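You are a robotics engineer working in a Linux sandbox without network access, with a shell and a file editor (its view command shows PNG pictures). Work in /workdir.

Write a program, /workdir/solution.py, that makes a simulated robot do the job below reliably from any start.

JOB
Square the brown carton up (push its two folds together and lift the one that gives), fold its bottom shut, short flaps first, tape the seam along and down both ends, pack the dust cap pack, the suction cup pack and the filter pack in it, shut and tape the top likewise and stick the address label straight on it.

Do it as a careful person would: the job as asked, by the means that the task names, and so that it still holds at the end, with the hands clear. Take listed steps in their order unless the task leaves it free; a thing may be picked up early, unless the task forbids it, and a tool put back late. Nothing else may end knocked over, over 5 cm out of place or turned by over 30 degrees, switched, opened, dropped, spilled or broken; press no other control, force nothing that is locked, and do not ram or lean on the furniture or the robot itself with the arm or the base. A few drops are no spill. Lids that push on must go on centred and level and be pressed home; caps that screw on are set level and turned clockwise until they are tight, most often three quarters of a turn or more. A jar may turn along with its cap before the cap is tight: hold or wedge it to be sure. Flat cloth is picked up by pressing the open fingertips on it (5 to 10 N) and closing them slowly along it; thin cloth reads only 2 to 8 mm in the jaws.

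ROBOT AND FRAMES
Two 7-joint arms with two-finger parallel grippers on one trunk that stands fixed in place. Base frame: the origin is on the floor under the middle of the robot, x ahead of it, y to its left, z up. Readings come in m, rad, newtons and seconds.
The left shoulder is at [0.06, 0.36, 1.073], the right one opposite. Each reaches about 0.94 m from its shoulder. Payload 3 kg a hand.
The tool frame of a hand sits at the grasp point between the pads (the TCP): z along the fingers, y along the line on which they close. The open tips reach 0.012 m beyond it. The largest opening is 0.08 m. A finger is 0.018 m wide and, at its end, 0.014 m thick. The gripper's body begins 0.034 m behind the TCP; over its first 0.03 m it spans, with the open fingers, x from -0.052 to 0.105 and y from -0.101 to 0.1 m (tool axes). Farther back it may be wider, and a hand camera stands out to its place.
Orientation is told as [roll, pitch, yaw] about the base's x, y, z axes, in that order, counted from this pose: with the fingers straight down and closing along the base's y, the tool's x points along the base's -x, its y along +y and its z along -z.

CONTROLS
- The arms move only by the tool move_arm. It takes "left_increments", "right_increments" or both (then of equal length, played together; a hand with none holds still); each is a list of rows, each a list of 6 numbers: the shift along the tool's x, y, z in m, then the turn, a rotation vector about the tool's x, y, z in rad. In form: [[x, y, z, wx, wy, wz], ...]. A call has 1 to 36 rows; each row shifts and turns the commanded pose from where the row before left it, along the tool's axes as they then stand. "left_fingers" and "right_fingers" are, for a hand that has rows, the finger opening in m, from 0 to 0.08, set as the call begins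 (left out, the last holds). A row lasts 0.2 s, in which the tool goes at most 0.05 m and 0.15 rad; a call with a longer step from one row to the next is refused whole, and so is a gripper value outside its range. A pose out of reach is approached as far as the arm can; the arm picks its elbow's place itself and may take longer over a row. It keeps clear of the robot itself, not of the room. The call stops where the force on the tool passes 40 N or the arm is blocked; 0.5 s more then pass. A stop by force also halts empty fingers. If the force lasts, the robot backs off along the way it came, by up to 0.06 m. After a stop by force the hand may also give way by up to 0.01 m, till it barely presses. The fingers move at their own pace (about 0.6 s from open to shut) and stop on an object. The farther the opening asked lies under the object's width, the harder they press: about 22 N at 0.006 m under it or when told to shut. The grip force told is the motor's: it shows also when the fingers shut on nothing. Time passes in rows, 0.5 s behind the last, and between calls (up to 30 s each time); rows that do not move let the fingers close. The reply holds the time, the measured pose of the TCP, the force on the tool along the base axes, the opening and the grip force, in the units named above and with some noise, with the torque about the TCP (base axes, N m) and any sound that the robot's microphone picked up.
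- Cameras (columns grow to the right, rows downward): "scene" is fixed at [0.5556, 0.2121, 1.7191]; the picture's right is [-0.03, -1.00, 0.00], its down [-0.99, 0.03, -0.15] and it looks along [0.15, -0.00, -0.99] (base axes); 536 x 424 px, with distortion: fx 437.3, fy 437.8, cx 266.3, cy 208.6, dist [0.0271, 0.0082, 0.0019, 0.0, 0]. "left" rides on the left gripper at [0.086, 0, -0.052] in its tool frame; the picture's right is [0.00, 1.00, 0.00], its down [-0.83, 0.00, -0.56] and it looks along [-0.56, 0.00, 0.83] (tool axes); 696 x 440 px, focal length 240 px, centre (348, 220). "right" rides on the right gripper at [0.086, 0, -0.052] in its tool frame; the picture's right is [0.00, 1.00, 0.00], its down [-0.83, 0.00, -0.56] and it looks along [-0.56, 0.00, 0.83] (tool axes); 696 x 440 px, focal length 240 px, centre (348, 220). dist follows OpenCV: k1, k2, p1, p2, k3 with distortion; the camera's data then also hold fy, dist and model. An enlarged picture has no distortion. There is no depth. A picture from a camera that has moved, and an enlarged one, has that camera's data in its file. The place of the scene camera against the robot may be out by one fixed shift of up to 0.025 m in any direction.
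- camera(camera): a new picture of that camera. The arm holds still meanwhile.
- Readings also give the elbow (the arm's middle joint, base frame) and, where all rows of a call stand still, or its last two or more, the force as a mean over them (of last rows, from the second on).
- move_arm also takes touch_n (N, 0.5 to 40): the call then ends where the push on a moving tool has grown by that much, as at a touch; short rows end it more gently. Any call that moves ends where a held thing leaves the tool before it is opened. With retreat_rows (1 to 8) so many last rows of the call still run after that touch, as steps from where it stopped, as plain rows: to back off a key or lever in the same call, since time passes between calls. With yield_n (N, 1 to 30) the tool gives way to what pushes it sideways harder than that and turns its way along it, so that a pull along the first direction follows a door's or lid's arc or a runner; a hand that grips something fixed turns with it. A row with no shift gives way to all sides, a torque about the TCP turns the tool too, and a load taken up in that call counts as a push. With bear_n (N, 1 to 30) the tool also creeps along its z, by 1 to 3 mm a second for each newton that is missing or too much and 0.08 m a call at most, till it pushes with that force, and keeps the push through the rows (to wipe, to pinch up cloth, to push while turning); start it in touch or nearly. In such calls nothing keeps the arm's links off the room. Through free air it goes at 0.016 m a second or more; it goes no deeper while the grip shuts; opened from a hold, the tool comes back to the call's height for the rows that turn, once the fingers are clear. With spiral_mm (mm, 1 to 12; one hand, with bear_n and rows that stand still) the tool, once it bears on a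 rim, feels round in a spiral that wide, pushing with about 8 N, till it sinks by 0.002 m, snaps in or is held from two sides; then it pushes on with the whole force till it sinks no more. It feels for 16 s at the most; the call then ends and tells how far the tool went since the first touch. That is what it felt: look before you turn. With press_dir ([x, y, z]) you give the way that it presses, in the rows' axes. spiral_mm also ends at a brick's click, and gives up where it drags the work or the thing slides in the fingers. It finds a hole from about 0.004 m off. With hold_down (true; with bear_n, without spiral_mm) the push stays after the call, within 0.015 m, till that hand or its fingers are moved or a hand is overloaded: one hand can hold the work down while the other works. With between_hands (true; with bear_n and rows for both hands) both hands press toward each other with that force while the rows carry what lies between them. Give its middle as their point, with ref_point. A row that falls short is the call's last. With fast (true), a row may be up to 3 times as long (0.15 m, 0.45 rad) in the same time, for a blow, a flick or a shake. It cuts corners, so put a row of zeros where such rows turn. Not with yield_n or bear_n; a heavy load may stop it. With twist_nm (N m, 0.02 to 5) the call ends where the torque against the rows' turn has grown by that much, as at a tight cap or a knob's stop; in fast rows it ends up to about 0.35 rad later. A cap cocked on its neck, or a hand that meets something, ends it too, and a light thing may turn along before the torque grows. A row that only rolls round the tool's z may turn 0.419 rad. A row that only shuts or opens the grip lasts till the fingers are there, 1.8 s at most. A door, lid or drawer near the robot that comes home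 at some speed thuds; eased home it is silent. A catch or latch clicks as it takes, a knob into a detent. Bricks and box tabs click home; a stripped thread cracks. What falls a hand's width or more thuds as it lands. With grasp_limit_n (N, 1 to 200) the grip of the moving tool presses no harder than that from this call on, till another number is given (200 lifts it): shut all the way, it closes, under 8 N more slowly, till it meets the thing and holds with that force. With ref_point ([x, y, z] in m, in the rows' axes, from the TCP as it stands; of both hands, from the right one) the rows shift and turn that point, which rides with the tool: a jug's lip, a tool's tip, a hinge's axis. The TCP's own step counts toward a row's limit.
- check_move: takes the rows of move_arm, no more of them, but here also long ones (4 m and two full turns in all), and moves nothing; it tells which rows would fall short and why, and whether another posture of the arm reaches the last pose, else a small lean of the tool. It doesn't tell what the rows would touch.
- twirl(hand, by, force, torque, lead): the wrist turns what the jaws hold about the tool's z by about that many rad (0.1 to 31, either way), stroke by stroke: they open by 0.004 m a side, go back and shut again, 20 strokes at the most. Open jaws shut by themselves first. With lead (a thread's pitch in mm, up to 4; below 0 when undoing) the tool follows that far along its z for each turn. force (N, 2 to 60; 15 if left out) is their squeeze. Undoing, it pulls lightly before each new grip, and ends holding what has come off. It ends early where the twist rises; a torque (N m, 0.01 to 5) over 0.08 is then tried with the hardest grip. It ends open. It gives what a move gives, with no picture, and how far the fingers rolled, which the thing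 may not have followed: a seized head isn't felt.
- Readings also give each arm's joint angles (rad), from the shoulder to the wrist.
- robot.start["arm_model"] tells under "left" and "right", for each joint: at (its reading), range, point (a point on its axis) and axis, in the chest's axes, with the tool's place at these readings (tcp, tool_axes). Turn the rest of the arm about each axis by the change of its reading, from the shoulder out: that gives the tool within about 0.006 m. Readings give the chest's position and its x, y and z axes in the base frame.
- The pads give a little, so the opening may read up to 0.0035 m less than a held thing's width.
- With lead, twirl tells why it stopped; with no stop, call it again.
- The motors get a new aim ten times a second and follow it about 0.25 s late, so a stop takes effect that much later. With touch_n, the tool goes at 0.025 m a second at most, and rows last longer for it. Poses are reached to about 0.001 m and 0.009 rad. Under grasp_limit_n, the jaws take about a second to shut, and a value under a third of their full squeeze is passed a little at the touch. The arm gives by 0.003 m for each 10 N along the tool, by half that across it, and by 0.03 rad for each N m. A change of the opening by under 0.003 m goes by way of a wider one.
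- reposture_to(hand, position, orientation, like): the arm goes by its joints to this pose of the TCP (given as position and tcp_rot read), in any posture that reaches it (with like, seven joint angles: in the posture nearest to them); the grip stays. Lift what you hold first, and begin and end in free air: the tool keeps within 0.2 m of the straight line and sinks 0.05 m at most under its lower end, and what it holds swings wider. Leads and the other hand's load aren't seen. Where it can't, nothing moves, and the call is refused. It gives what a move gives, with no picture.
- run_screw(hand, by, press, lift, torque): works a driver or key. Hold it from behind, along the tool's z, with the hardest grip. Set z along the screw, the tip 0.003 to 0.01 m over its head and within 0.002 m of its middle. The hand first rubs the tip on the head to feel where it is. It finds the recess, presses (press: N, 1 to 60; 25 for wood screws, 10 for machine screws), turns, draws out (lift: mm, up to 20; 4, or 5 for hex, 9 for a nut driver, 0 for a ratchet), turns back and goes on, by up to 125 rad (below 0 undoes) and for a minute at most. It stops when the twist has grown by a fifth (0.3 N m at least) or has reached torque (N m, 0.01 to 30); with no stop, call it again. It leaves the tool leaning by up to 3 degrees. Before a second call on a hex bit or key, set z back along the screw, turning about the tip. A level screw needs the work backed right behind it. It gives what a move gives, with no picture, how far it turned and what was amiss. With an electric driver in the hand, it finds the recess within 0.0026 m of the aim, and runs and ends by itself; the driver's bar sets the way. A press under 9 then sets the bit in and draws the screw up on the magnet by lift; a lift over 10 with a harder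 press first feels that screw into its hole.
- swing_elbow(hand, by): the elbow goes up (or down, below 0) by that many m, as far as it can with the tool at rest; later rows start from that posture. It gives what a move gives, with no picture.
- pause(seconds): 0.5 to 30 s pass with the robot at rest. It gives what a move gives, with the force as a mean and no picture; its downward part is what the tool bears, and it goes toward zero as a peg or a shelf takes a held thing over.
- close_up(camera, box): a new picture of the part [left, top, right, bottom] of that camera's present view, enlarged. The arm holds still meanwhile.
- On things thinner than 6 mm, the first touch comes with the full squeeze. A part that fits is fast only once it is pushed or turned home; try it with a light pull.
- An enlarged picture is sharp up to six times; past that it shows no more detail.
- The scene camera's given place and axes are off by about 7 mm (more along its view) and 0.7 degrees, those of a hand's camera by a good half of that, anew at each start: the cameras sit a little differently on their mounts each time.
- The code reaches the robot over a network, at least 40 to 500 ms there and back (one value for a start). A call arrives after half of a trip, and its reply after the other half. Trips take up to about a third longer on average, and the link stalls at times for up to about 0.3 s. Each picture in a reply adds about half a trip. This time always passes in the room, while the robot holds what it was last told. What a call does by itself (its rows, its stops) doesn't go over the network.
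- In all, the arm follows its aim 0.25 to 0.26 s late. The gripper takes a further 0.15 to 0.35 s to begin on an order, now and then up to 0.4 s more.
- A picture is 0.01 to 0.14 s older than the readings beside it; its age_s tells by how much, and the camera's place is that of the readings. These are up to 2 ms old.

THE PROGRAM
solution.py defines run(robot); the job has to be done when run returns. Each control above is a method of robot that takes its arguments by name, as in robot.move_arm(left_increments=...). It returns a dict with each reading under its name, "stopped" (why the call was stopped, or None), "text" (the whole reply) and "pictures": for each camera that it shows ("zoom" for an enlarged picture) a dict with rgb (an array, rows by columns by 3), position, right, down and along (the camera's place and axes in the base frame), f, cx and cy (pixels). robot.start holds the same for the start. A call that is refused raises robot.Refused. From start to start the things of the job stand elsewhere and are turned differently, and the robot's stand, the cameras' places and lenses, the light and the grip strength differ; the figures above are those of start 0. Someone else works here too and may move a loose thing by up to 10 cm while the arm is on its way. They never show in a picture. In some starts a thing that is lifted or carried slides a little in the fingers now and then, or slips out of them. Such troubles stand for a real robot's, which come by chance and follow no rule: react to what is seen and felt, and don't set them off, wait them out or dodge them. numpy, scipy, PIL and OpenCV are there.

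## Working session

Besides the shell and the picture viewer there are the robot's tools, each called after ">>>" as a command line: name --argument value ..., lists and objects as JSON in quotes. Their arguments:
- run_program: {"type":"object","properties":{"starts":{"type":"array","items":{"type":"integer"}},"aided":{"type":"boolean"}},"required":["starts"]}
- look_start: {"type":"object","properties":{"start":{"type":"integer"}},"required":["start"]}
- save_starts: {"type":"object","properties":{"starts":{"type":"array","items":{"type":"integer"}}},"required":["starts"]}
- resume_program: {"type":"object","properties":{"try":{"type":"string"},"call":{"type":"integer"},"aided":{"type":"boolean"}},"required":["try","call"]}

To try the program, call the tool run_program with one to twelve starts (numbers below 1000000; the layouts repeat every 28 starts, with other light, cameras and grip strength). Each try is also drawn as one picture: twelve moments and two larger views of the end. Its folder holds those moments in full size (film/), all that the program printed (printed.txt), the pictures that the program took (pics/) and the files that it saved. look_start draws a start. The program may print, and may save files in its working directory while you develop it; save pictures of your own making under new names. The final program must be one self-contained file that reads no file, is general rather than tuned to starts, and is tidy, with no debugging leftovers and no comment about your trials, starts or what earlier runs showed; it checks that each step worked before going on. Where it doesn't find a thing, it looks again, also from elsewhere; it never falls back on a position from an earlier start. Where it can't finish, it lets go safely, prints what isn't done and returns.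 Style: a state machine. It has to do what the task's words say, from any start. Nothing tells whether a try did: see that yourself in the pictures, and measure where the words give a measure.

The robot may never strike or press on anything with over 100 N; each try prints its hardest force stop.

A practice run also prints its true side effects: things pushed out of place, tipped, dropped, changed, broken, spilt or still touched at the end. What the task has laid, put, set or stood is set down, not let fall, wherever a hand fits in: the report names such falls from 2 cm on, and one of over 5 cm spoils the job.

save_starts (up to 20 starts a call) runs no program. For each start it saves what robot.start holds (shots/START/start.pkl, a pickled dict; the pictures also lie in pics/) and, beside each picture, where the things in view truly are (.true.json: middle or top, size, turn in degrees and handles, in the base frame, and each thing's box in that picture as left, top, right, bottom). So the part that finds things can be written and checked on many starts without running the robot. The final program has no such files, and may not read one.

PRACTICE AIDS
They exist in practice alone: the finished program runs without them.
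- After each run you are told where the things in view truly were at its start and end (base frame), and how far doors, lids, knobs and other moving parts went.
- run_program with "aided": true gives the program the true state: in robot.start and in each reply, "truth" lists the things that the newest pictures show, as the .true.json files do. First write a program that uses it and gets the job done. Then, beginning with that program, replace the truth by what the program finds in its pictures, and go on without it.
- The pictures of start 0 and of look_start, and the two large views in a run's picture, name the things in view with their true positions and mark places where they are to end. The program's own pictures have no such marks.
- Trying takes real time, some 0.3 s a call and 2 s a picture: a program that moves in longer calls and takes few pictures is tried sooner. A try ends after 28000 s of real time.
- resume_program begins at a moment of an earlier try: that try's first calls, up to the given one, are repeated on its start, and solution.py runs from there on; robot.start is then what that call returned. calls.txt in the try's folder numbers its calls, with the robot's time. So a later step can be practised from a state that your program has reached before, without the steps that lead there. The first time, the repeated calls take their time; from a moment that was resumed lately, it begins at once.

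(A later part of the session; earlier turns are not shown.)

```bash
cd /workdir; cat dev/dv.py; diff dev/src_097/c1_tools.py src/c1_tools.py; ls dev
```

```text
import sys, glob, pickle, time, os, inspect, traceback
sys.path.insert(0,'/workdir/dev')
for _f in sorted(glob.glob('/workdir/src/[a-y]*.py')): exec(compile(open(_f).read(),_f,'exec'))
np.set_printoptions(precision=3, suppress=True, linewidth=200)
def true_carton(b):
    T=b.truth; g=lambda *ks: next((np.array(T[k]['centre']) for k in ks if k in T),None)
    f,k,l,r=g('brown carton'),g('brown carton back wall'),g('brown carton left wall'),g('brown carton right wall')
    if abs(l[2]-r[2])<.1: return (l+r)/2,wrap(bearing(l-r),0,180)
    return (f+k+l+r)/4,wrap(bearing(f-k)-90,0,180)
def err(b,t,period=360): return np.r_[(b.middle-t.middle)[:2]*1000,wrap(b.yaw-t.yaw,0,period)]
class Stop(Exception): pass
class Stub:
    def true_flat(s):
        t=s.truth['brown carton inside']; e=heading(t['yaw']); return Block(vec(*t['top'])+0.042*np.cross(Z,e)+0.075*e,t['yaw'],FLAT)
    def true_label(s):
        t=s.truth['address label']; return Block(t['centre'],t['yaw']+90,LABEL)
    def true_pack(s,name):
        t=s.truth.get(name,dict(centre=(0,0),yaw=0)); return Block(t['centre'],t['yaw'],PACKS[name])
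    def true_gun(s):
        t=s.truth.get('red tape gun',dict(centre=(0,0),yaw=0)); return Gun(t['centre'],t['yaw'],ON_PLATE)
SKIP=('_play','call','move','go','shift','shift_both','<lambda>','wrapped','<genexpr>','<listcomp>','run','play','<module>','view','w')
class Dev(Job,Stub):
    "logs every call and every fit; truth is used for the log only"
    until=None; cap=750
    def __init__(s, robot):
        super().__init__(robot); s.truth={}; s.n=0; s.note(robot.start); s.ang=''; s.t0=time.time(); s.ref=None
        G=globals()
        for fn in ('flat_in','gun_in','label_in','carton_in','pack_in','handle_in','mount_error','hold_in','tape_shows'):
            G.setdefault('_'+fn,G[fn]); G[fn]=s.logged(fn,G['_'+fn])
        for st in [k for k,v in Job.__dict__.items() if inspect.isfunction(v) and v.__code__.co_argcount==1 and k not in('run','__init__','label_place')]: setattr(s,st,s.state(st))
    def state(s,st):
        f=getattr(s,st)
        def w():
            if st==s.until: raise Stop()
            print('== #%d %s t=%d real=%d'%(s.n,st,s.reply['time_s'],time.time()-s.t0))
            try: return f()
            except Trouble as e:
                print('TROUBLE #%d'%s.n,st,e); s.troubles.append('#%d %s: %s'%(s.n,st,str(e)[:50])); raise
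        return w
    def logged(s,fn,f):
        def w(*a,**k):
            t0=time.process_time(); r=f(*a,**k); dt=time.process_time()-t0
            try:
                if fn=='mount_error': print('FIT',fn,r)
                elif fn=='tape_shows': s.tapes=getattr(s,'tapes','')+'.#'[bool(r)]
                elif fn in('handle_in','hold_in'):
                    h=r if fn=='handle_in' else r[0]; print('FIT #%d'%s.n,fn,h and (h.slide*1000).round(1),h and round(h.angle,1),'' if fn=='handle_in' else round(r[1],2),end=' ')
                    hand='left' if fn=='handle_in' else 'right'; g=s.truth['red tape gun' if hand=='left' else 'address label']; p,R=s.pose(hand); c=R.T@(g['centre']-p)
                    if hand=='left': d=R.T@(g['handles'][0]-p)-c; sig=-math.degrees(math.atan2(d[2],d[0])); print('true',((c-rot(Y,sig)@vec(-.037,.019,.004))*1000).round(1),round(sig,1))
                    else: print('true',c,g['yaw'])
                else:
                    b=r[0]; print('FIT #%d'%s.n,fn,a[1] if fn=='pack_in' else '',len(a[0]),b.middle[:2],round(b.yaw,1),np.round(r[1:],2),'cpu %.1f'%dt,end=' ')
                    if fn!='pack_in': print('guess',err(b,a[1]).round(0),end=' ')
                    if fn=='gun_in': print('roll',b.lie.roll,'tilt',s.truth.get('red tape gun',{}).get('tilt'),end=' ')
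                    if fn=='carton_in': print(b.stance.top,b.size[2],'skew',round(b.skew,1),end=' ')
                    t={'flat_in':s.true_flat,'gun_in':s.true_gun,'label_in':s.true_label,'pack_in':lambda:s.true_pack(a[1]),'carton_in':lambda:Carton(*true_carton(s),b.stance)}[fn]()
                    print('err',err(b,t,180).round(1))
            except Exception: print()
            return r
        return w
    def note(s,r):
        for t in r.get('truth',[]) or []: s.truth[t['name']]=t
    def where(s): return '>'.join([f.function for f in inspect.stack(0) if f.function not in SKIP and '/src/' in f.filename][:3][::-1])
    def call(s,name,**kw):
        if s.n>s.cap: raise Stop()
        s.n+=1
        try: r=super().call(name,**kw)
        except Trouble as e: print('#%d'%s.n,s.where(),'REFUSED',str(e)[:200]); raise
        s.note(r); o=['#%d'%s.n,s.where()]
        if name!='move_arm': o.append(name)
        o+=[f'{k[:5]}={kw[k]:.3g}' for k in ('bear_n','touch_n') if k in kw]
        for h in HANDS:
            if h+'_increments' in kw or abs(s.force(h)).max()>2.5:
                p,F,C=s.pose(h)[0],vec(*s.reply.get(h+'_mean force',s.force(h))),s.carton
                if h=='left' and s.gun_in_hand: p=s.point(h,GUN_HOLD.point(ROLLER)); F=F+4.3*Z
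                if C: p,F=(p-C.middle)@C.axes,F@C.axes
                o.append(h[0].upper()+'(%d %d %d) F(%.1f %.1f %.1f) g%.1f'%(*(p*1000).round(),*F,s.gap(h)*1000))
                if h=='left' and s.gun_in_hand: o.append('T%.2f'%np.dot(s.reply['left_wrist_torque'],C.across))
        if 'turn_gun' in o[1]: o.append('G%.0f T%.2f'%(s.reply['left_grip_force'],np.dot(s.reply['left_wrist_torque'],s.gun.across)))
        if r['stopped'] and 'as was asked' not in r['stopped']: o.append('STOP '+r['stopped'][:70])
        for l in r['text'].split('\n'):
            if 'leant' in l: o.append(l[:60])
            if 'out of reach' in l and name=='move_arm': o.append('REACH '+l[l.find('('):][:260])
            if 'heard' in l: o.append(l[:60])
        q=[(h[0],*np.round(s.reply[h+'_joint angles'],2).tolist(),round(s.reply[h+'_elbow'][2],2)) for h in HANDS]
        with open('joints.txt','a') as f: print('#%d'%s.n,o[1],*q[0],*q[1],file=f)
        a=s.angles()
        if a!=s.ang: o.append('{'+a+'}'); s.ang=a
        print(*o); return r
    def angles(s): return ' '.join('%s=%s'%(''.join(w[0] for w in n.split()[2:]),round(t['now'])) for n,t in sorted(s.truth.items()) if 'now' in t and ('flap' in n or 'left' in n) and abs(t['now'])>1.5)
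    def view(s,hand,*a):
        v=super().view(hand,*a)
        pickle.dump(dict(hand=hand,where=s.where(),jpg=cv2.imencode('.png',v.rgb)[1],position=v.position,axes=v.axes,focal=v.focal,centre=v.centre,open=np.packbits(v.open>0),wood=s.wood[hand],truth=dict(s.truth),poses={h:s.pose(h) for h in HANDS},gaps={h:s.gap(h) for h in HANDS},carton=s.carton,gun=s.gun,label=s.label,packs=dict(s.packs),flat=s.flat,table=s.table),open('v%03d.pkl'%s.n,'wb'))
        return v
    def play(s,until=None):
        s.until=until; s.troubles=[]; out=sys.stdout; sys.stdout=open('log.txt','a',1); crash=''
        try: s.run()
        except Stop: pass
        except Exception: traceback.print_exc(file=sys.stdout); crash='CRASH'
        print('calls',s.n,'real',round(time.time()-s.t0),getattr(s,'tapes','')); sys.stdout=out; print(crash,'done',len(s.done),'calls',s.n,getattr(s,'tapes',''),*s.troubles[:8],sep='; ')
6d5
< BESIDE = (0.27, 0.22)  # Where the upright gun waits: along and across from the carton's middle.
8c7,9
< GUN_IN_HAND = np.array([GUN_HOLD.point(vec(x, y, z)) for x in (-0.19, 0.117) for y in (-0.044, 0.082) for z in (-0.025, 0.033)])
---
> GUN_OUTLINE = [(-0.19, -0.044), (-0.19, -0.01), (0.117, -0.012), (0.117, 0.012),
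>                *[(-0.0715 + 0.056 * cos(a), 0.028 + 0.056 * sin(a)) for a in range(0, 360, 45)]]
> GUN_IN_HAND = np.array([GUN_HOLD.point(vec(x, y, z)) for x, y in GUN_OUTLINE for z in (-0.025, 0.033)])
16,20c17,37
< def rolling(pose, gun):
<     """The hand's way when it rolls the gun over the lower edge on its right."""
<     across, angle = {ON_PLATE: (0.062, 35), ON_EDGE: (0.029, 40), UPTURNED: (0.066, 68)}[gun.lie]
<     (p, R), pivot = pose, level(gun.at(0, -across), TABLE)
<     return [(pivot + turn @ (p - pivot), turn @ R) for turn in (rot(gun.along, a) for a in sweep(0, angle, 5))]
---
> def hemmed_in(gun, carton):
>     """Whether the carton is in the way of a hand on the gun's handle."""
>     poses = [(gun.handle(along), down(wrap(gun.yaw, -25, 180))) for along in (-0.06, -0.135)]
>     return min(carton.hull.distance(hand_points(pose, 0.06)) for pose in poses) < 0.015
> 
> 
> def rolling(pose, gun, across, angle, rise=0.0):
>     """The hand's way when it rolls the gun about a line on the table, this far across from its middle."""
>     (p, R), pivot = pose, level(gun.at(0, across), TABLE)
>     turns = [(rot(gun.along, a), rise * a / angle) for a in sweep(0, angle, 5)]
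>     return [(pivot + turn @ (p - pivot) + up * Z, turn @ R) for turn, up in turns]
> 
> 
> def rocking(gun, table):
>     """The places through which a gun on its reel rolls until its handle's end is just above the table.
> 
>     It starts from its nose, or from where its handle rests on the table's edge."""
>     back = (gun.at(REEL[0])[0] - table.near) / max(gun.along[0], 0.01)
>     resting = math.degrees(math.atan2(REEL_RADIUS, back) + math.asin(0.0175 / math.hypot(REEL_RADIUS, back)))
>     first = gun.lie.pitch if gun.lie.pitch < 0 else max(ON_REEL.pitch, resting)
>     return [Gun(gun.at(0.0012 * (first - pitch)), gun.yaw, on_reel(pitch)) for pitch in (first, *sweep(first, ON_REEL.pitch - 4, 10))]
27c44,49
<     return within_reach('left', level(place.at(-0.025) - gun.mean(axis=0), TABLE + 0.04 - lowest), R)
---
>     return within_reach('left', level(place.middle - gun.mean(axis=0), TABLE + 0.04 - lowest), R)
> 
> 
> def beside(carton, height):
>     """The left hand with the upright gun beside the carton: its roller is this high, and it leans away from the table's edge."""
>     return GUN_HOLD.placed(level(carton.at(0.23, 0.24), height), ROLLER, rot(carton.across, 14) @ axes(-carton.across, Z))
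35,36c57,58
<             above = within_reach('left', *gun_grasp(gun, 0.2 if lies else 0.15))
<             self.travel({'left': (level(above[0], 1.0), above[1])}, fingers=0.08)
---
>             above = within_reach('left', *gun_grasp(gun, 0.225 if lies else 0.15))
>             self.travel({'left': (level(above[0], max(above[0][2], 1.0)), above[1])}, fingers=0.08)
45c67,68
<         found = self.search('tape gun', lambda views: gun_in(views, middle, (0.2, 0.3, 180), LIES), 0.48, ['left'])
---
>         seen = self.overview(OVERVIEWS[0], ['left']) + self.overview(OVERVIEWS[2], ['left'])
>         found = self.search('tape gun', lambda views: gun_in(views, middle, (0.2, 0.3, 180), LIES), 0.28, ['left'], seen)
57c80
<     def grip_gun(self, pose, opening=0.042):
---
>     def grip_gun(self, pose, opening=0.042, shut_to=0.0):
59,60c82,83
<         require(not self.go('left', pose, step=0.005, touch_n=8), 'something is in the way of the fingers')
<         self.grip('left', 0.0, 8)
---
>         require(not self.go('left', pose, step=0.005, touch_n=8, slack=0.01), 'something is in the way of the fingers')
>         self.grip('left', shut_to, 8)
62a86,108
>     def grip_gun_from_above(self, pose, shut_to=0.0):
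>         self.travel({'left': (level(pose[0], max(pose[0][2] + 0.05, TABLE + 0.2)), pose[1])})
>         self.grip_gun(pose, 0.06, shut_to)
> 
>     def leave_gun(self, expected):
>         """Lets go of the gun; returns how it lies then."""
>         self.grip('left', 0.06, 4)
>         p, R = self.pose('left')
>         self.go('left', within_reach('left', p - 0.07 * R[:, 2], R), step=0.015, slack=0.03)
>         return self.find_gun(expected, LIES)
> 
>     def draw_gun_from(self, gun, carton):
>         """Draws a gun that lies too near the carton to be gripped away from it, with the fingertips on its reel."""
>         reel = level(gun.middle, TABLE) + gun.axes @ lying((*REEL, ON_PLATE.height), gun.lie)
>         p, R = placed(reel + 0.085 * Z, TIP, side_axes('left', carton.across, -Z, 62))
>         self.travel({'left': (p + 0.1 * (Z + carton.across), R)}, fingers=0.012)
>         self.go('left', (p, R), step=0.01, touch_n=8)
>         self.shift('left', -0.07 * Z, step=0.003, touch_n=2)
>         self.shift('left', 0 * Z, hold=4, bear_n=9, press=-Z)
>         self.shift('left', 0.11 * Y, step=0.005, bear_n=9, press=-Z, slack=0.02)
>         self.shift('left', 0.05 * Z, step=0.01, slack=0.02)
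>         return self.find_gun(Gun(gun.middle + 0.09 * Y, gun.yaw), LIES)
> 
66,68c112,116
<         If it does not lie on its plate, it is tipped to its right at the goal."""
<         turn = np.clip(wrap(goal.yaw - gun.yaw), -90, 90)
<         way = [Gun(gun.middle + share * (goal.middle - gun.middle), gun.yaw + share * turn, gun.lie) for share in np.linspace(0, 1, 7)]
---
>         If it stands on edge, it is brought beside the goal and tipped on to its plate there."""
>         side, turn = round(sin(gun.lie.roll)), np.clip(wrap(goal.yaw - gun.yaw), -90, 90)
>         *way, gun = rocking(gun, self.table) if side < 0 else [gun]
>         shift = goal.at(0, -side * TIPPED_ASIDE / 2) - gun.middle
>         way += [Gun(gun.middle + share * shift, gun.yaw + share * turn, gun.lie) for share in np.linspace(0, 1, 7)]
71c119
<                       for along in ((-0.125,) if gun.lie is ON_EDGE else (-0.065, -0.107, -0.135))),
---
>                       for along in ((-0.128,) if side else (-0.065, -0.107, -0.135))),
73,74c121
<         self.go('left', within_reach('left', level(grasps[0][0], TABLE + 0.18), grasps[0][1]), slack=0.03)
<         self.grip_gun(grasps[0], 0.06)
---
>         self.grip_gun_from_above(grasps[0])
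76,82c123,145
<         if gun.lie is not ON_PLATE and abs(turn) < 90:
<             self.go('left', *rolling(self.pose('left'), last), step=0.01, slack=0.02)
<             last = Gun(last.at(0, -TIPPED_ASIDE), last.yaw)
<         self.grip('left', 0.06, 4)
<         p, R = self.pose('left')
<         self.go('left', within_reach('left', p - 0.07 * R[:, 2], R), step=0.015, slack=0.03)
<         return self.find_gun(last, LIES)
---
>         if side and abs(turn) < 90:
>             self.go('left', *rolling(self.pose('left'), last, side * ON_PLATE.height, -side * 40, 0.008), step=0.01, slack=0.02)
>             last = Gun(last.at(0, side * TIPPED_ASIDE), last.yaw)
>         return self.leave_gun(last)
> 
>     def turn_gun_over(self, gun):
>         """Raises the gun by the end of its handle, and lays it down again half a turn round.
> 
>         The grip is light, so that the gun swivels between the pads until it hangs."""
>         length, yaw = NOSE + 0.133, wrap(gun.yaw, 65, 180)
> 
>         def pose(angle, spin, up=0.0):
>             point = gun.handle(NOSE - length * cos(angle), (length + up) * sin(angle))
>             return within_reach('left', point, rot(gun.across, -0.28 * angle) @ down(yaw - spin))
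> 
>         self.grip_gun_from_above(pose(0, 0), HANDLE_WIDTH - 0.0035)
>         self.go('left', *[pose(angle, 0) for angle in sweep(0, 90, 10)], step=0.015, slack=0.03)
>         self.go('left', *[pose(90, spin) for spin in (60, 120, 180)], turn=0.1, hold=3, slack=0.03)
>         self.shift('left', -0.05 * Z, step=0.002, touch_n=3)
>         up = self.pose('left')[0][2] - pose(90, 180)[0][2] + 0.002
>         self.go('left', *[pose(angle, 180, up) for angle in sweep(95, 5, 5)], step=0.012, slack=0.03)
>         self.shift('left', -0.04 * Z, step=0.002, touch_n=6)
>         return self.leave_gun(Gun(gun.at(0, -2 * (gun.middle - gun.handle(0)) @ gun.across), gun.yaw))
87c150
<         rolled = rolling((p, R), gun)
---
>         rolled = rolling((p, R), gun, -0.062, 35)
89c152
<         beside = GUN_HOLD.placed(carton.at(*BESIDE, 0.11), ROLLER, rot(carton.across, -10) @ axes(-carton.across, Z))
---
>         ready = beside(carton, carton.middle[2] + 0.08)
91c154
<         self.go('left', *[low_over(gun, turn) for turn in turns + turning('left', turns[-1], beside[1])], beside, turn=0.1, slack=0.03)
---
>         self.go('left', *[low_over(gun, turn) for turn in turns + turning('left', turns[-1], ready[1])], ready, turn=0.1, slack=0.03)
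97,98c160,161
<         way = [low_over(place, turn) for turn in [R] + turning('left', R, gun_grasp(place)[1])]
<         self.go('left', (level(way[0][0], p[2]), R), *way, turn=0.1, slack=0.03)
---
>         way = [low_over(place, turn) for turn in turning('left', R, gun_grasp(place)[1])]
>         self.go('left', (level(way[0][0], p[2]), way[0][1]), *way, turn=0.1, slack=0.03)
127,128c190,194
<                 push = max(1, push + (self.force('left') - weight) @ toward)
<             self.go('left', gun(along, up, lean), step=0.004, turn=0.04, hold=rows, press=toward, bear_n=float(push), slack=0.015, **options)
---
>                 push += (self.force('left') - weight) @ toward
>             elif self.gap('left') > snug + 0.0007:  # The gun prises the fingers apart: its weight now counts as part of the push.
>                 push -= weight @ toward
>             self.go('left', gun(along, up, lean), step=0.004, turn=0.04, hold=rows, press=toward, bear_n=max(1.0, float(push)),
>                     slack=0.015, **options)
163c229,230
<             self.go('left', gun(along, 0.06, np.clip(200 * along, -25, 30)), gun(BESIDE[0], 0.08, 0, BESIDE[1]), step=0.025, slack=0.03)
---
>             up, lean = up if along > 0.14 else 0.06, np.clip(210 * along, -25, 30)
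>             self.go('left', gun(along, up, lean), gun(max(along, 0), up, lean, 0.14), beside(carton, TABLE + 0.06), step=0.025, slack=0.03)
166c233
<         weight = self.force('left')
---
>         weight, snug = self.force('left'), self.gap('left')
__pycache__
a_.py
alldry.sh
build.sh
cal.pkl
cl.py
devmode.sh
dm.py
drop.py
dry.py
dv.py
ed.py
gun2.py
gun3.py
gun4.py
k1.py
k2.py
k3.py
k4.py
k5.py
kin.py
lay.py
lays.py
lib.py
long1.py
long2.py
mont.py
s1.py
scan1.py
short1.py
sq1.py
sq2.py
sq3.py
src_080
src_083
src_085
src_087
src_089
src_094
src_097
src_104
stand1.py
t1.py
t2.py
tape1.py
tape2.py
tape3.py
tp.py
```

```bash
cd /workdir; for s in 140 141 143; do grep -E "raise_gun|put_gun_down|leave|lay_tape l" runs/102_start$s/joints.txt | cut -d' ' -f1-11 | head -24; echo; done; grep -E "raise_gun|put_gun_down|>leave" runs/102_start140/log.txt | cut -c1-150 | head -20; cat dev/kin.py | head -60
```

```text
#202 fetch_gun>raise_gun l -0.14 0.82 -0.02 1.54 -0.74 1.04 0.32 1.23
#203 fetch_gun>raise_gun l -1.33 1.07 1.02 1.61 0.51 1.02 0.19 1.19
#204 fetch_gun>raise_gun l -1.59 0.92 1.34 1.91 1.06 1.08 0.81 1.25
#205 fetch_gun>raise_gun>raise_elbow l -0.81 0.39 0.28 1.88 1.63 1.66 0.7 1.33
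#206 fetch_gun>raise_gun>raise_elbow l -0.81 0.39 0.28 1.88 1.63 1.66 0.7 1.34
#208 tape>lay_tape l -0.53 -0.04 1.04 2.93 2.52 1.55 -0.56 1.39
#209 tape>lay_tape l -0.56 -0.02 1.01 2.91 2.45 1.54 -0.57 1.39
#238 tape>lay_tape>leave l -0.51 0.74 0.44 1.62 1.86 1.13 1.4 1.26
#239 tape>lay_tape>leave l -0.82 0.42 0.3 1.77 1.65 1.6 0.98 1.33
#240 tape>lay_tape l -0.82 0.42 0.3 1.77 1.65 1.6 0.98 1.33
#241 tape>lay_tape l -0.82 0.42 0.3 1.77 1.65 1.6 0.98 1.33
#242 return_gun>put_gun_down l -0.34 0.7 -0.05 1.61 0.45 0.96 -0.22 1.26
#243 return_gun>put_gun_down l -0.2 0.81 -0.16 1.52 0.04 1.01 -0.39 1.23
#244 return_gun>put_gun_down l -0.2 0.81 -0.16 1.52 0.04 1.01 -0.39 1.23
#245 return_gun>put_gun_down l -0.2 0.89 -0.14 1.4 0.05 1.04 -0.4 1.21
#246 return_gun>put_gun_down l -0.2 0.94 -0.14 1.39 0.05 1.01 -0.39 1.2
#247 return_gun>put_gun_down>grip l -0.2 0.94 -0.14 1.39 0.05 1.01 -0.39 1.19
#248 return_gun>put_gun_down l -0.2 0.7 -0.16 1.39 0.03 1.25 -0.4 1.26
#421 fetch_gun>raise_gun l -0.16 0.79 0.0 1.57 -0.76 1.02 0.33 1.24
#422 fetch_gun>raise_gun l -1.32 1.06 1.0 1.6 0.52 1.03 0.18 1.19
#423 fetch_gun>raise_gun l -1.51 1.01 1.23 1.9 1.02 1.09 0.72 1.22
#424 fetch_gun>raise_gun>raise_elbow l -0.93 0.55 0.43 1.86 1.53 1.59 0.6 1.31
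#425 fetch_gun>raise_gun>raise_elbow l -0.68 0.51 0.13 1.86 1.63 1.7 0.6 1.31
#427 tape>lay_tape l -0.17 0.38 0.53 2.82 2.29 1.59 -0.87 1.34

#149 fetch_gun>raise_gun l -0.08 0.88 -0.11 1.43 -0.67 1.02 0.23 1.21
#150 fetch_gun>raise_gun l -1.18 1.09 0.9 1.43 0.54 1.09 0.14 1.17
#151 fetch_gun>raise_gun l -1.55 0.82 1.25 1.89 1.16 1.16 0.78 1.27
#152 fetch_gun>raise_gun>raise_elbow l -0.94 0.41 0.43 1.87 1.59 1.61 0.71 1.33
#153 fetch_gun>raise_gun>raise_elbow l -0.94 0.42 0.43 1.87 1.59 1.6 0.71 1.33
#155 tape>lay_tape l -0.57 0.01 1.05 2.91 2.47 1.55 -0.61 1.39
#156 tape>lay_tape l -0.59 0.03 1.02 2.89 2.41 1.53 -0.6 1.39
#183 tape>lay_tape>leave l -0.52 0.75 0.45 1.63 1.86 1.13 1.39 1.25
#184 tape>lay_tape>leave l -0.83 0.43 0.32 1.77 1.64 1.6 0.97 1.33
#185 tape>lay_tape l -0.83 0.43 0.32 1.77 1.64 1.6 0.97 1.33
#186 tape>lay_tape l -0.84 0.42 0.33 1.78 1.65 1.6 0.96 1.33
#187 return_gun>put_gun_down l -0.33 0.8 -0.07 1.45 0.44 1.02 -0.22 1.24
#188 return_gun>put_gun_down l -0.2 0.91 -0.17 1.33 0.05 1.11 -0.45 1.2
#189 return_gun>put_gun_down l -0.2 0.91 -0.17 1.33 0.05 1.11 -0.45 1.2
#190 return_gun>put_gun_down l -0.2 1.02 -0.16 1.18 0.06 1.14 -0.44 1.17
#191 return_gun>put_gun_down l -0.21 1.07 -0.15 1.15 0.06 1.12 -0.43 1.15
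#192 return_gun>put_gun_down>grip l -0.21 1.07 -0.15 1.14 0.06 1.12 -0.43 1.15
#193 return_gun>put_gun_down l -0.2 0.84 -0.16 1.16 0.04 1.34 -0.44 1.22
#367 fetch_gun>raise_gun l -0.08 0.87 -0.11 1.44 -0.67 1.01 0.22 1.21
#368 fetch_gun>raise_gun l -1.19 1.09 0.91 1.44 0.52 1.1 0.14 1.18
#369 fetch_gun>raise_gun l -1.5 0.93 1.17 1.92 1.09 1.15 0.68 1.23
#370 fetch_gun>raise_gun>raise_elbow l -0.83 0.52 0.3 1.88 1.58 1.66 0.59 1.31
#371 fetch_gun>raise_gun>raise_elbow l -0.83 0.52 0.3 1.88 1.58 1.66 0.59 1.31
#373 tape>lay_tape l -0.34 0.43 0.68 2.81 2.28 1.52 -0.93 1.34

#164 fetch_gun>raise_gun l -0.2 0.86 -0.06 1.45 -0.67 1.09 0.31 1.22
#165 fetch_gun>raise_gun l -1.34 1.07 0.95 1.5 0.53 1.13 0.21 1.18
#166 fetch_gun>raise_gun l -1.64 0.84 1.34 1.98 1.15 1.1 0.75 1.27
#167 fetch_gun>raise_gun>raise_elbow l -1.07 0.38 0.55 1.96 1.58 1.58 0.67 1.34
#168 fetch_gun>raise_gun>raise_elbow l -1.07 0.38 0.56 1.96 1.58 1.58 0.67 1.34
#170 tape>lay_tape l -0.51 -0.03 1.06 2.92 2.58 1.54 -0.6 1.39
#171 tape>lay_tape l -0.54 0.02 1.02 2.9 2.51 1.53 -0.61 1.39
#202 tape>lay_tape>leave l -0.5 0.7 0.41 1.69 1.92 1.13 1.36 1.27
#203 tape>lay_tape>leave l -0.81 0.35 0.26 1.87 1.69 1.62 0.93 1.34
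#204 tape>lay_tape l -0.81 0.35 0.26 1.87 1.69 1.62 0.93 1.34
#205 tape>lay_tape l -0.81 0.35 0.26 1.87 1.69 1.62 0.93 1.34
#206 return_gun>put_gun_down l -0.37 0.77 -0.13 1.52 0.45 1.03 -0.23 1.24
#207 return_gun>put_gun_down l -0.24 0.85 -0.22 1.45 0.11 1.05 -0.38 1.22
#208 return_gun>put_gun_down l -0.24 0.85 -0.22 1.45 0.11 1.05 -0.38 1.22
#209 return_gun>put_gun_down l -0.25 0.93 -0.21 1.35 0.12 1.07 -0.38 1.2
#210 return_gun>put_gun_down l -0.26 0.98 -0.2 1.32 0.12 1.05 -0.38 1.18
#211 return_gun>put_gun_down>grip l -0.26 0.98 -0.2 1.31 0.12 1.05 -0.38 1.18
#212 return_gun>put_gun_down l -0.25 0.75 -0.22 1.32 0.09 1.28 -0.37 1.25
#390 fetch_gun>raise_gun l -0.2 0.84 -0.07 1.49 -0.67 1.06 0.31 1.22
#391 fetch_gun>raise_gun l -1.34 1.07 0.95 1.49 0.53 1.15 0.22 1.18
#392 fetch_gun>raise_gun l -1.53 0.97 1.21 1.92 1.06 1.11 0.7 1.23
#393 fetch_gun>raise_gun>raise_elbow l -0.67 0.49 0.11 1.89 1.64 1.71 0.59 1.31
#394 fetch_gun>raise_gun>raise_elbow l -0.67 0.49 0.11 1.89 1.64 1.71 0.59 1.31
#396 tape>lay_tape l -0.1 0.38 0.48 2.81 2.33 1.61 -0.87 1.34

#202 fetch_gun>raise_gun L(394 136 -66) F(0.6 -0.0 0.4) g21.7 T0.25 R(42 -8 65) F(-0.9 -1.9 13.5) g50.1
#203 fetch_gun>raise_gun L(443 318 25) F(-0.1 -0.0 0.3) g21.7 T0.18 R(42 -8 65) F(-0.7 -1.1 13.1) g50.1
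#204 fetch_gun>raise_gun L(270 220 110) F(0.7 -0.2 0.6) g21.7 T-0.05 R(42 -8 65) F(-0.3 -0.8 13.9) g50.1
#205 fetch_gun>raise_gun>raise_elbow swing_elbow L(270 220 111) F(0.1 0.4 -0.3) g21.7 T-0.02 R(42 -8 65) F(-0.8 -0.9 13.6) g50.1
#206 fetch_gun>raise_gun>raise_elbow swing_elbow L(270 221 111) F(-0.5 -0.2 0.0) g21.7 T-0.05 R(42 -8 65) F(-0.2 -0.3 13.4) g50.1
#238 tape>lay_tape>leave L(148 2 7) F(-0.6 0.2 0.1) g22.0 T-0.24 R(42 -73 65) F(-2.0 -1.1 13.6) g50.2
#239 tape>lay_tape>leave L(270 222 134) F(0.1 -0.1 0.0) g22.0 T-0.12 R(42 -73 65) F(-1.0 0.1 13.1) g50.2
#242 return_gun>put_gun_down L(436 232 12) F(0.1 0.7 0.1) g22.0 T0.27 G44 T0.17
#243 return_gun>put_gun_down L(386 165 -53) F(-0.5 0.3 -0.6) g22.0 T0.27 G44 T0.28
#244 return_gun>put_gun_down camera L(386 165 -53) F(-0.5 0.3 -0.6) g22.0 T0.27 G44 T0.28
#245 return_gun>put_gun_down L(402 152 -65) F(-0.4 -0.1 0.4) g22.0 T0.20 G45 T0.20
#246 return_gun>put_gun_down touch=6 L(402 151 -92) F(-0.2 0.1 2.2) g22.0 T0.26 G44 T0.29
#247 return_gun>put_gun_down>grip L(402 151 -91) F(-0.1 -0.3 3.9) g41.9 T0.00 G0 T0.00
#248 return_gun>put_gun_down L(403 153 59) F(-0.7 0.6 4.0) g41.9 T0.02 G0 T-0.00
#421 fetch_gun>raise_gun L(387 139 10) F(-0.1 0.3 0.0) g22.0 T0.30 R(46 -9 64) F(0.6 -1.9 12.9) g50.1
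#422 fetch_gun>raise_gun L(439 321 98) F(-0.3 0.4 0.0) g22.0 T0.19 R(46 -9 64) F(-0.1 -3.2 13.5) g50.1
#423 fetch_gun>raise_gun L(271 220 111) F(-0.5 -0.5 0.2) g22.0 T-0.01 R(46 -9 64) F(-0.4 -2.6 12.8) g50.1
#424 fetch_gun>raise_gun>raise_elbow swing_elbow L(271 220 111) F(-0.5 -0.8 0.7) g22.0 T-0.04 R(46 -9 63) F(0.5 -0.4 12.2) g50.1
#425 fetch_gun>raise_gun>raise_elbow swing_elbow L(270 219 110) F(0.4 -0.3 1.0) g22.0 T-0.03 R(46 -9 63) F(-0.5 -2.0 13.3) g50.1
#455 tape>lay_tape>leave L(150 -1 8) F(0.4 -0.3 0.2) g22.0 T-0.24 R(46 -72 63) F(-1.5 0.1 14.1) g50.6
import numpy as np, pickle
from lib import *
def rodr(a, t):
    c, s = math.cos(t), math.sin(t); x, y, z = a; C = 1 - c
    return np.array([[c+x*x*C, x*y*C-z*s, x*z*C+y*s],[y*x*C+z*s, c+y*y*C, y*z*C-x*s],[z*x*C-y*s, z*y*C+x*s, c+z*z*C]])
class Kin:
    def __init__(s, start, h):
        m = start['arm_model'][h]; s.at = np.array(m['at']); s.lo, s.hi = np.array(m['range']).T
        o = np.array(start['chest position']); s.pts = np.array(m['point']) + o
        s.ax = np.array([unit(a) for a in m['axis']]); s.tcp = np.array(m['tcp']) + o
        U, _, V = np.linalg.svd(np.array(m['tool_axes']).T); s.R = U @ V
    def fk(s, q):
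        R = np.eye(3); t = np.zeros(3); P = []; Ax = []
        for i in range(7):
            p = R @ s.pts[i] + t; a = R @ s.ax[i]; P.append(p); Ax.append(a)
            Q = rodr(a, q[i] - s.at[i]); R = Q @ R; t = Q @ (t - p) + p
        return R @ s.tcp + t, R @ s.R, np.array(P), np.array(Ax)
    def ik(s, p, R, q, n=80, center=0.0):
        q = np.array(q, float)
        for it in range(n):
            p0, R1, P, Ax = s.fk(q)
            e = np.r_[p - p0, 0.3 * cv2.Rodrigues(R @ R1.T)[0].ravel()]
            if np.linalg.norm(e) < 3e-4 and (not center or it > n // 2): break
            J = np.vstack([np.cross(Ax, p0 - P).T, 0.3 * Ax.T])
            free = np.ones(7)
            for _ in range(2):
                Jf = J * free; Ji = Jf.T @ np.linalg.inv(Jf @ Jf.T + 1e-4 * np.eye(6)); dq = Ji @ e
                if center and it < n // 2:
                    g = -center * ((2 * q - s.lo - s.hi) / (s.hi - s.lo)) ** 5; dq += (np.eye(7) - Ji @ Jf) @ (g * free)
                hit = ((q + dq < s.lo) & (q <= s.lo + 1e-6)) | ((q + dq > s.hi) & (q >= s.hi - 1e-6))
                if not hit.any(): break
                free[hit] = 0
            dq *= min(1, 0.3 / max(1e-9, abs(dq).max()))
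            q = np.clip(q + dq, s.lo, s.hi)
        return q, np.linalg.norm(e)
    def margin(s, q): return min((q - s.lo).min(), (s.hi - q).min())
    def solve(s, p, R, tries=25, seed=0):
        rng = np.random.default_rng(seed); out = []
        for k in range(tries):
            q0 = s.at.copy() if k == 0 else np.clip(s.at + rng.normal(size=7) * [.6, .5, .7, .5, 1.2, .7, 1.5], s.lo, s.hi)
            q, e = s.ik(np.array(p, float), R, q0, center=0.5)
            if e < 1e-3:
                P = s.fk(q)[2]
                if P[3, 2] > 0.9: out.append((s.margin(q), q, P[3], P[4]))
        return sorted(out, key=lambda o: -o[0])
def arms():
    st = pickle.load(open('/workdir/shots/0/start.pkl', 'rb'))
    return {h: Kin(st, h) for h in ('left', 'right')}
if __name__ == '__main__':
    K = arms()
    for h in K: print(K[h].fk(K[h].at)[:2])
    st = pickle.load(open('/workdir/shots/2/start.pkl', 'rb'))
    for h in K: print(K[h].fk(np.array(st[h + '_joint angles']))[:2], st[h + '_position'])
    for p, R in [([0.65,0.33,1.05],frame([1,0,-0.1],x=[0,0,1])), ([0.72,0.33,1.05],rot(Y,-35)@R0), ([0.72,0.66,0.88],down(0)), ([0.75,0.55,0.87],down(60))]:
        print(K['left'].solve(p, R)[:1])
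```

```bash
cd /workdir; /tmp/p.sh 105 153 30 75 230; cat src/d0_packs.py
```

```text
#30 align_carton>drag bear_=8 L(632 264 765) F(2.7 -0.7 7.5) g79.7
#31 align_carton>drag L(631 264 790) F(0.2 -0.1 -0.5) g79.8
#32 travel>come L(530 289 1022) F(-0.9 -0.1 1.5) g79.8
#33 track>look camera
FIT #33 flat_in  1 [0.634 0.289] -91.7 [0.28] cpu 0.3 guess [ 4.  0. -2.] err [-0.9  0.8  0.3]
== #33 align_carton t=63 real=42
#34 travel>come R(580 -530 1100) F(0.2 0.4 -0.6) g79.9
#35 travel>come L(536 291 1022) F(-0.3 -0.1 0.8) g79.8
#36 track>look camera
FIT #36 flat_in  1 [0.634 0.289] -91.7 [0.28] cpu 0.3 guess [-0.  0.  0.] err [-1.1  0.9  0.3]
== #36 clear_packs t=67 real=45
#37 travel>come R(581 -530 1100) F(0.3 0.4 -0.6) g79.9
#38 travel>come L(628 -2 916) F(0.3 0.1 -1.0) g79.8
#39 hover>find_pack camera
FIT #39 pack_in dust cap pack 1 [0.626 0.002] 14.8 [0.42 0.45] cpu 0.2 err [-1.5  0.3 -0.2]
#40 move_pack>lift L(627 4 823) F(-0.1 -0.6 0.2) g70.2
#41 move_pack>lift touch=8 L(625 2 779) F(-0.9 0.0 -0.1) g70.2
#42 lift>grip L(625 2 779) F(-0.4 -0.1 1.4) g50.3
#43 move_pack>lift L(628 1 848) F(0.0 -0.3 -1.8) g50.3
#44 move_pack>set_down L(581 -176 799) F(-0.7 -0.4 0.2) g50.3
#45 move_pack>set_down touch=3 L(581 -178 779) F(-0.1 -0.2 -0.4) g50.3
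#46 set_down>grip L(581 -178 779) F(-0.0 -0.1 -0.1) g66.5
#47 move_pack>set_down L(580 -178 829) F(-0.4 0.5 -0.6) g66.5
== #47 clear_packs t=93 real=58
#48 travel>come R(579 -530 1100) F(-0.7 -0.4 -0.1) g79.9
#49 travel>come L(734 37 909) F(0.3 -0.5 -0.5) g79.3
#50 hover>find_pack camera
FIT #50 pack_in suction cup pack 1 [0.732 0.04 ] -100.4 [0.34 0.25] cpu 0.3 err [-0.6 -0.5  0.6]
#51 move_pack>lift L(732 41 815) F(0.0 0.2 -0.5) g73.5
#52 move_pack>lift touch=8 L(732 39 780) F(-0.3 -0.5 0.4) g73.5
TROUBLE #52 clear_packs something is in the way of the fingers
#53 recover>let_go L(729 45 825) F(0.7 0.9 0.3) g79.7
#54 let_go>ease R(580 -530 1101) F(-0.3 -0.1 0.3) g79.9
#55 ease>reposture reposture_to
#56 let_go>ease L(559 581 1100) F(-0.9 -0.4 -0.1) g79.7
#57 ease>reposture reposture_to
#58 travel>come L(599 469 1080) F(0.9 -0.5 -1.4) g79.7 R(602 29 1080) F(-0.1 -0.4 -0.1) g79.9
#59 search>overview camera
#60 search>overview camera
FIT #60 pack_in suction cup pack 2 [ 0.792 -0.012] 71.8 [0.46 0.48] cpu 1.2 err [-0.2 -0.4  0.8]
== #60 clear_packs t=122 real=71
#61 travel>come R(579 -530 1103) F(0.9 0.1 0.4) g79.9
#62 travel>come L(678 -102 912) F(-0.2 -0.4 -0.3) g79.7
#63 hover>find_pack camera
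FIT #63 pack_in filter pack 1 [ 0.674 -0.1  ] 52.4 [0.39 0.36] cpu 0.2 err [-1.8  0.7  0.4]
#64 move_pack>lift L(675 -99 814) F(0.8 -0.3 0.4) g65.5
#65 move_pack>lift touch=8 L(674 -101 770) F(-0.2 -0.5 -0.2) g65.5
#66 lift>grip L(674 -100 770) F(0.1 -0.0 0.1) g47.6
#67 move_pack>lift L(673 -100 840) F(0.3 -0.8 -0.4) g47.6
#68 move_pack>set_down L(583 -72 789) F(-0.3 0.0 0.1) g47.6
#69 move_pack>set_down touch=3 L(582 -73 771) F(-0.2 -0.7 -0.3) g47.6
#70 set_down>grip L(582 -73 771) F(0.1 -0.1 -0.1) g63.6
#71 move_pack>set_down L(580 -74 821) F(0.4 -1.0 0.3) g63.6
== #71 clear_packs t=154 real=84
TROUBLE #71 clear_packs the suction cup pack cannot be moved out of the way
#72 recover>let_go L(581 -74 866) F(-0.6 0.2 -0.4) g75.4
#73 let_go>ease R(580 -530 1100) F(0.4 0.4 0.1) g79.9
#74 ease>reposture reposture_to
#75 let_go>ease L(558 582 1097) F(-0.2 -0.6 0.8) g75.4


# ---------------------------------------------------------------- handling the packs

def pose_cost(hand, pose, opening, obstacles):
    """Zero for a pose with room and reach to spare; None if the hand cannot take it."""
    reach = min(reach_left(hand, pose), reach_left(hand, (pose[0] + 0.05 * Z, pose[1])))
    if reach < 0.005:
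        return None
    points = hand_points(pose, opening)
    room = min([points[:, 2].min() - TABLE] + [block.distance(points) for block in obstacles])
    return None if room < 0.005 else 150 * max(0, 0.013 - room) + 30 * max(0, 0.02 - reach)


def ranked(choices, cost_of):
    """The choices whose cost is not None, cheapest first."""
    rated = [(cost_of(choice), choice) for choice in choices]
    return [choice for cost, choice in sorted((r for r in rated if r[0] is not None), key=lambda r: r[0])]


class Grasp:
    """A grasp of a pack across its width, from above: pitched about the closing line, rolled about the pack's length."""

    def __init__(self, hand, flip, pitch=0, roll=0, slide=0.0):
        self.hand, self.flip, self.pitch, self.roll, self.slide = hand, flip, pitch, roll, slide
        self.effort = abs(pitch) / 30 + abs(roll) / 15 + abs(slide) / 0.04

    def opening(self, pack):
        return min(0.08, pack.size[1] + 0.018 + 0.0005 * abs(self.roll))

    def holding(self, pack):
        """The tool's pose once the pack, at this place, lies true between the pads."""
        yaw, depth = pack.yaw + self.flip, 0.002 + 0.0003 * abs(self.roll) + 0.0001 * abs(self.pitch)
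        p = pack.at(up=pack.size[2] / 2 - depth) - self.slide * heading(yaw)
        return p, rot(heading(yaw + 90), self.pitch) @ down(yaw)

    def aimed(self, pack):
        p, R = self.holding(pack)
        return p, rot(pack.along, self.roll) @ R

    def cost(self, pack, obstacles, setting_down=False):
        cost = pose_cost(self.hand, self.holding(pack) if setting_down else self.aimed(pack), self.opening(pack), obstacles)
        return None if cost is None else cost + self.effort


PLAIN_GRASPS = [Grasp(hand, flip) for hand in HANDS for flip in (0, 180)]
ALL_GRASPS = [Grasp(hand, flip, pitch, roll, slide) for hand in HANDS for flip in (0, 180)
              for pitch in (0, -12, 12, -24, 24) for roll in (0, -10, 10) for slide in (0, -0.02, 0.02)]

# Where each pack goes in the carton: the grasp's slide, the hand's place along the carton, and its roll toward the far end.
PLACES = {'dust cap pack': (0.015, 0.043, 36), 'suction cup pack': (0.0, -0.002, 0), 'filter pack': (0.0, -0.002, 0)}


def shapes(name):
    """The pack's size when it lies flat, on its side and on its end."""
    length, width, height = PACKS[name]
    return (length, width, height), (length, height, width), (width, height, length)


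class Packing(Sticking):

    def __init__(self, robot):
        super().__init__(robot)
        self.packs, self.packed, self.carried = {}, {}, None
        self.flat = self.carton = self.gun = self.label = None

    def spot_pack(self, name, views, area, sizes):
        """The pack in these views and how clearly it shows; the gun and the standing carton have like colours."""
        views = [view.near(view.open > 0, 0) for view in views]
        for view in views:
            for block in [self.gun] + ([self.carton.hull] if self.carton else []):
                view.hide(corners(block))
        pack, contrast, density = pack_in(views, name, area, sizes)
        return pack, min(contrast, 2 * density)

    def search_pack(self, name, sizes, seen=()):
        area = (self.table.near - 0.02, self.table.right - 0.05, self.table.near + 0.42, self.table.left)
        return self.search(name, lambda views: self.spot_pack(name, views, area, sizes), 0.17, seen=seen)

    def find_pack(self, name, hand, pose):
        """Looks for the pack with that hand, which ends at this pose."""
        def come():
            self.withdraw(*[other for other in HANDS if other != hand])
            self.travel({hand: pose}, fingers=0.08)

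        come()
        before = self.packs[name]
        area = np.r_[before.middle[:2] - 0.13, before.middle[:2] + 0.13].clip(self.table.right - 0.05)
        pack, clearness = self.spot_pack(name, [self.view(hand)], area, [before.size])
        if clearness < 0.27:
            pack = self.search_pack(name, shapes(name))
            come()
        return Block(pack.middle, wrap(pack.yaw, before.yaw, 180), pack.size)

    def fixtures(self):
        return [self.label, Block(self.label.at(0.026), self.label.yaw, FEEDER), self.gun]

    def obstacles(self, but=None):
        others = [pack for name, pack in self.packs.items() if name != but]
        return others + self.fixtures() + [self.carton.hull if self.carton else self.flat]

    def in_the_way(self, pack):
        """Whether the pack lies where the carton and the hands will work, or out of reach behind that."""
        zones = [Block(self.spot + vec(0.02, 0.16, 0), 0, (0.3, 0.77, 0.04)), Block(self.spot + vec(0.3, 0.26, 0), 0, (0.3, 0.6, 0.04))]
        return min(zone.gap_to(pack) for zone in zones) < 0.003

    def free(self, pack, obstacles, room):
        outline = pack.outline()
        return (outline[:, 0].min() > self.table.near - 0.003 and self.table.right - 0.003 < outline[:, 1].min()
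                and outline[:, 1].max() < self.table.left and min(block.gap_to(pack) for block in obstacles) > room)

    def packing_grasp(self, name, pack):
        grasps = [Grasp('left', flip, slide=PLACES[name][0]) for flip in (0, 180)]
        return next(iter(ranked(grasps, lambda grasp: grasp.cost(pack, self.obstacles(name)))), None)

    def plan_move(self, name, parking):
        """A grasp of the pack and a place to set it down: out of the way if parking, else fit for the packing grasp."""
        pack, obstacles = self.packs[name], self.obstacles(name)
        grasps = ranked(ALL_GRASPS, lambda grasp: grasp.cost(pack, obstacles))[:20]

        def slot_cost(slot):
            if not self.free(slot, obstacles, 0.025) or parking and self.in_the_way(slot):
                return None
            grasp = self.packing_grasp(name, slot)
            if grasp is None:
                return 3 + slot.middle[0] if parking else None
            return grasp.cost(slot, obstacles) + slot.middle[0] + 0.5 * np.linalg.norm(slot.middle - self.spot)

        rows = np.r_[self.table.right + np.arange(0.025, 0.2, 0.015), self.spot[1] + np.arange(0.58, 0.75, 0.04)]
        slots = ranked([Block((x, y), yaw, pack.size) for x in self.table.near + np.arange(0.05, 0.32, 0.02) for y in rows
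                        for yaw in (0, 90, 180, 270)] if grasps else [], slot_cost)
        options = []
        for grasp in grasps:
            for slot in slots:
                cost = grasp.cost(slot, obstacles, True)
                if cost is not None and cost < grasp.effort + 0.3:
                    options.append((grasp.cost(pack, obstacles) + slot_cost(slot), grasp, slot))
                    break
        return min(options, key=lambda option: option[0])[1:] if options else None

    def plan_slide(self, name):
        """A fingertip pose on the pack, and a short slide after which the pack is easy to grasp."""
        pack, obstacles = self.packs[name], self.obstacles(name)

        def fingertip(hand, yaw, lean):
            return hand, placed(pack.at(up=pack.size[2] / 2 + 0.0002 * abs(lean)), TIP, rot(heading(yaw + 90), lean) @ down(yaw))

        def touch_cost(touch, shift=0 * Z):
            hand, (p, R) = touch
            cost = pose_cost(hand, (p + shift, R), 0.01, obstacles)
            return None if cost is None else cost + 1 + R[2, 2]

        touches = ranked([fingertip(hand, yaw, lean) for hand in HANDS for yaw in range(0, 360, 20) for lean in range(-40, 41, 10)],
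                         touch_cost)
        room = min(0.005, min(block.gap_to(pack) for block in obstacles) - 0.001)
        for length in (0.03, 0.05, 0.08, 0.11, 0.15):
            for angle in sorted(range(0, 360, 15), key=cos):
                shift = length * heading(angle)
                way = [Block(pack.middle + share * shift, pack.yaw, pack.size) for share in sweep(0, 1, 0.01 / length)]
                if all(self.free(place, obstacles, room) for place in way) and any(
                        (grasp.cost(way[-1], obstacles) or 0) < 0.1 and grasp.cost(way[-1], obstacles) is not None for grasp in PLAIN_GRASPS):
                    for touch in touches:
                        if None not in (touch_cost(touch, shift / 2), touch_cost(touch, shift)):
                            return *touch, shift
        return None

    def hover(self, name, hand, pose):
        """Looks at the pack from above the pose; tells whether it still lies where it was seen before."""
        before = self.packs[name]
        pack = self.packs[name] = self.find_pack(name, hand, (pose[0] + 0.14 * Z, pose[1]))
        return apart(pack, before) < 0.008 and abs(pack.yaw - before.yaw) < 8 and (pack.size == before.size).all()

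    def lift(self, name, grasp):
        pack, hand = self.packs[name], grasp.hand
        p, R = grasp.aimed(pack)
        self.go(hand, (p + 0.045 * Z, R), fingers=grasp.opening(pack))
        self.carried = name, grasp
        require(not self.go(hand, (p, R), step=0.005, touch_n=8), 'something is in the way of the fingers')
        self.grip(hand, 0.0, 6)
        self.shift(hand, 0.07 * Z, step=0.015)
        require(self.holds_pack(), f'the {name} is not in the hand')

    def holds_pack(self):
        name, grasp = self.carried
        return abs(self.gap(grasp.hand) - self.packs[name].size[1]) < 0.008 and self.reply[grasp.hand + '_grip_force'] > 8

    def set_down(self, place):
        (name, grasp), height = self.carried, ABOVE_ALL if self.carton else TABLE + 0.17
        hand, (p, R) = grasp.hand, grasp.holding(place)
        self.go(hand, self.over_table(hand, *self.pose(hand), height), self.over_table(hand, p, R, height),
                (p + 0.07 * Z, R), (p + 0.02 * Z, R))
        self.go(hand, (p - 0.008 * Z, R), step=0.002, touch_n=3)
        require(self.holds_pack(), f'the {name} is not in the hand')
        self.grip(hand, min(0.08, self.gap(hand) + 0.016), 4)
        self.packs[name], self.carried = place, None
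        self.shift(hand, 0.05 * Z, step=0.02)

    def move_pack(self, name, parking):
        """Sets the pack down in a better place; tells whether there was a way to try."""
        plan = self.plan_move(name, parking)
        if plan and self.hover(name, plan[0].hand, plan[0].aimed(self.packs[name])):
            self.lift(name, plan[0])
            self.set_down(plan[1])
        return bool(plan)

    def slide_pack(self, name):
        """Draws the pack out of a tight place with a fingertip; tells whether there was a way to try."""
        plan, before = self.plan_slide(name), self.packs[name]
        if plan and self.hover(name, *plan[:2]):
            hand, (p, R), shift = plan
            pack = self.packs[name]
            self.go(hand, (p + pack.middle - before.middle + 0.015 * Z, R), fingers=0.01)
            self.shift(hand, -0.025 * Z, step=0.002, touch_n=2)
            self.shift(hand, 0 * Z, hold=3, bear_n=5, press=-Z)
            self.shift(hand, shift, step=0.006, bear_n=5, press=-Z)
            self.shift(hand, 0.04 * Z, step=0.01)
            self.packs[name] = Block(pack.middle + shift, pack.yaw, pack.size)
        return bool(plan)

    def improve(self, names, parking):
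        """One step toward a better place for one of these packs; failing that, a neighbour makes way.

        Tells whether there was a step to try."""
        neighbours = [other for other in self.packs if other not in names
                      and any(self.packs[other].gap_to(self.packs[name]) < 0.08 for name in names)]
        return any(any(self.move_pack(name, parking) for name in group) or any(map(self.slide_pack, group))
                   for group in (names, neighbours))
```

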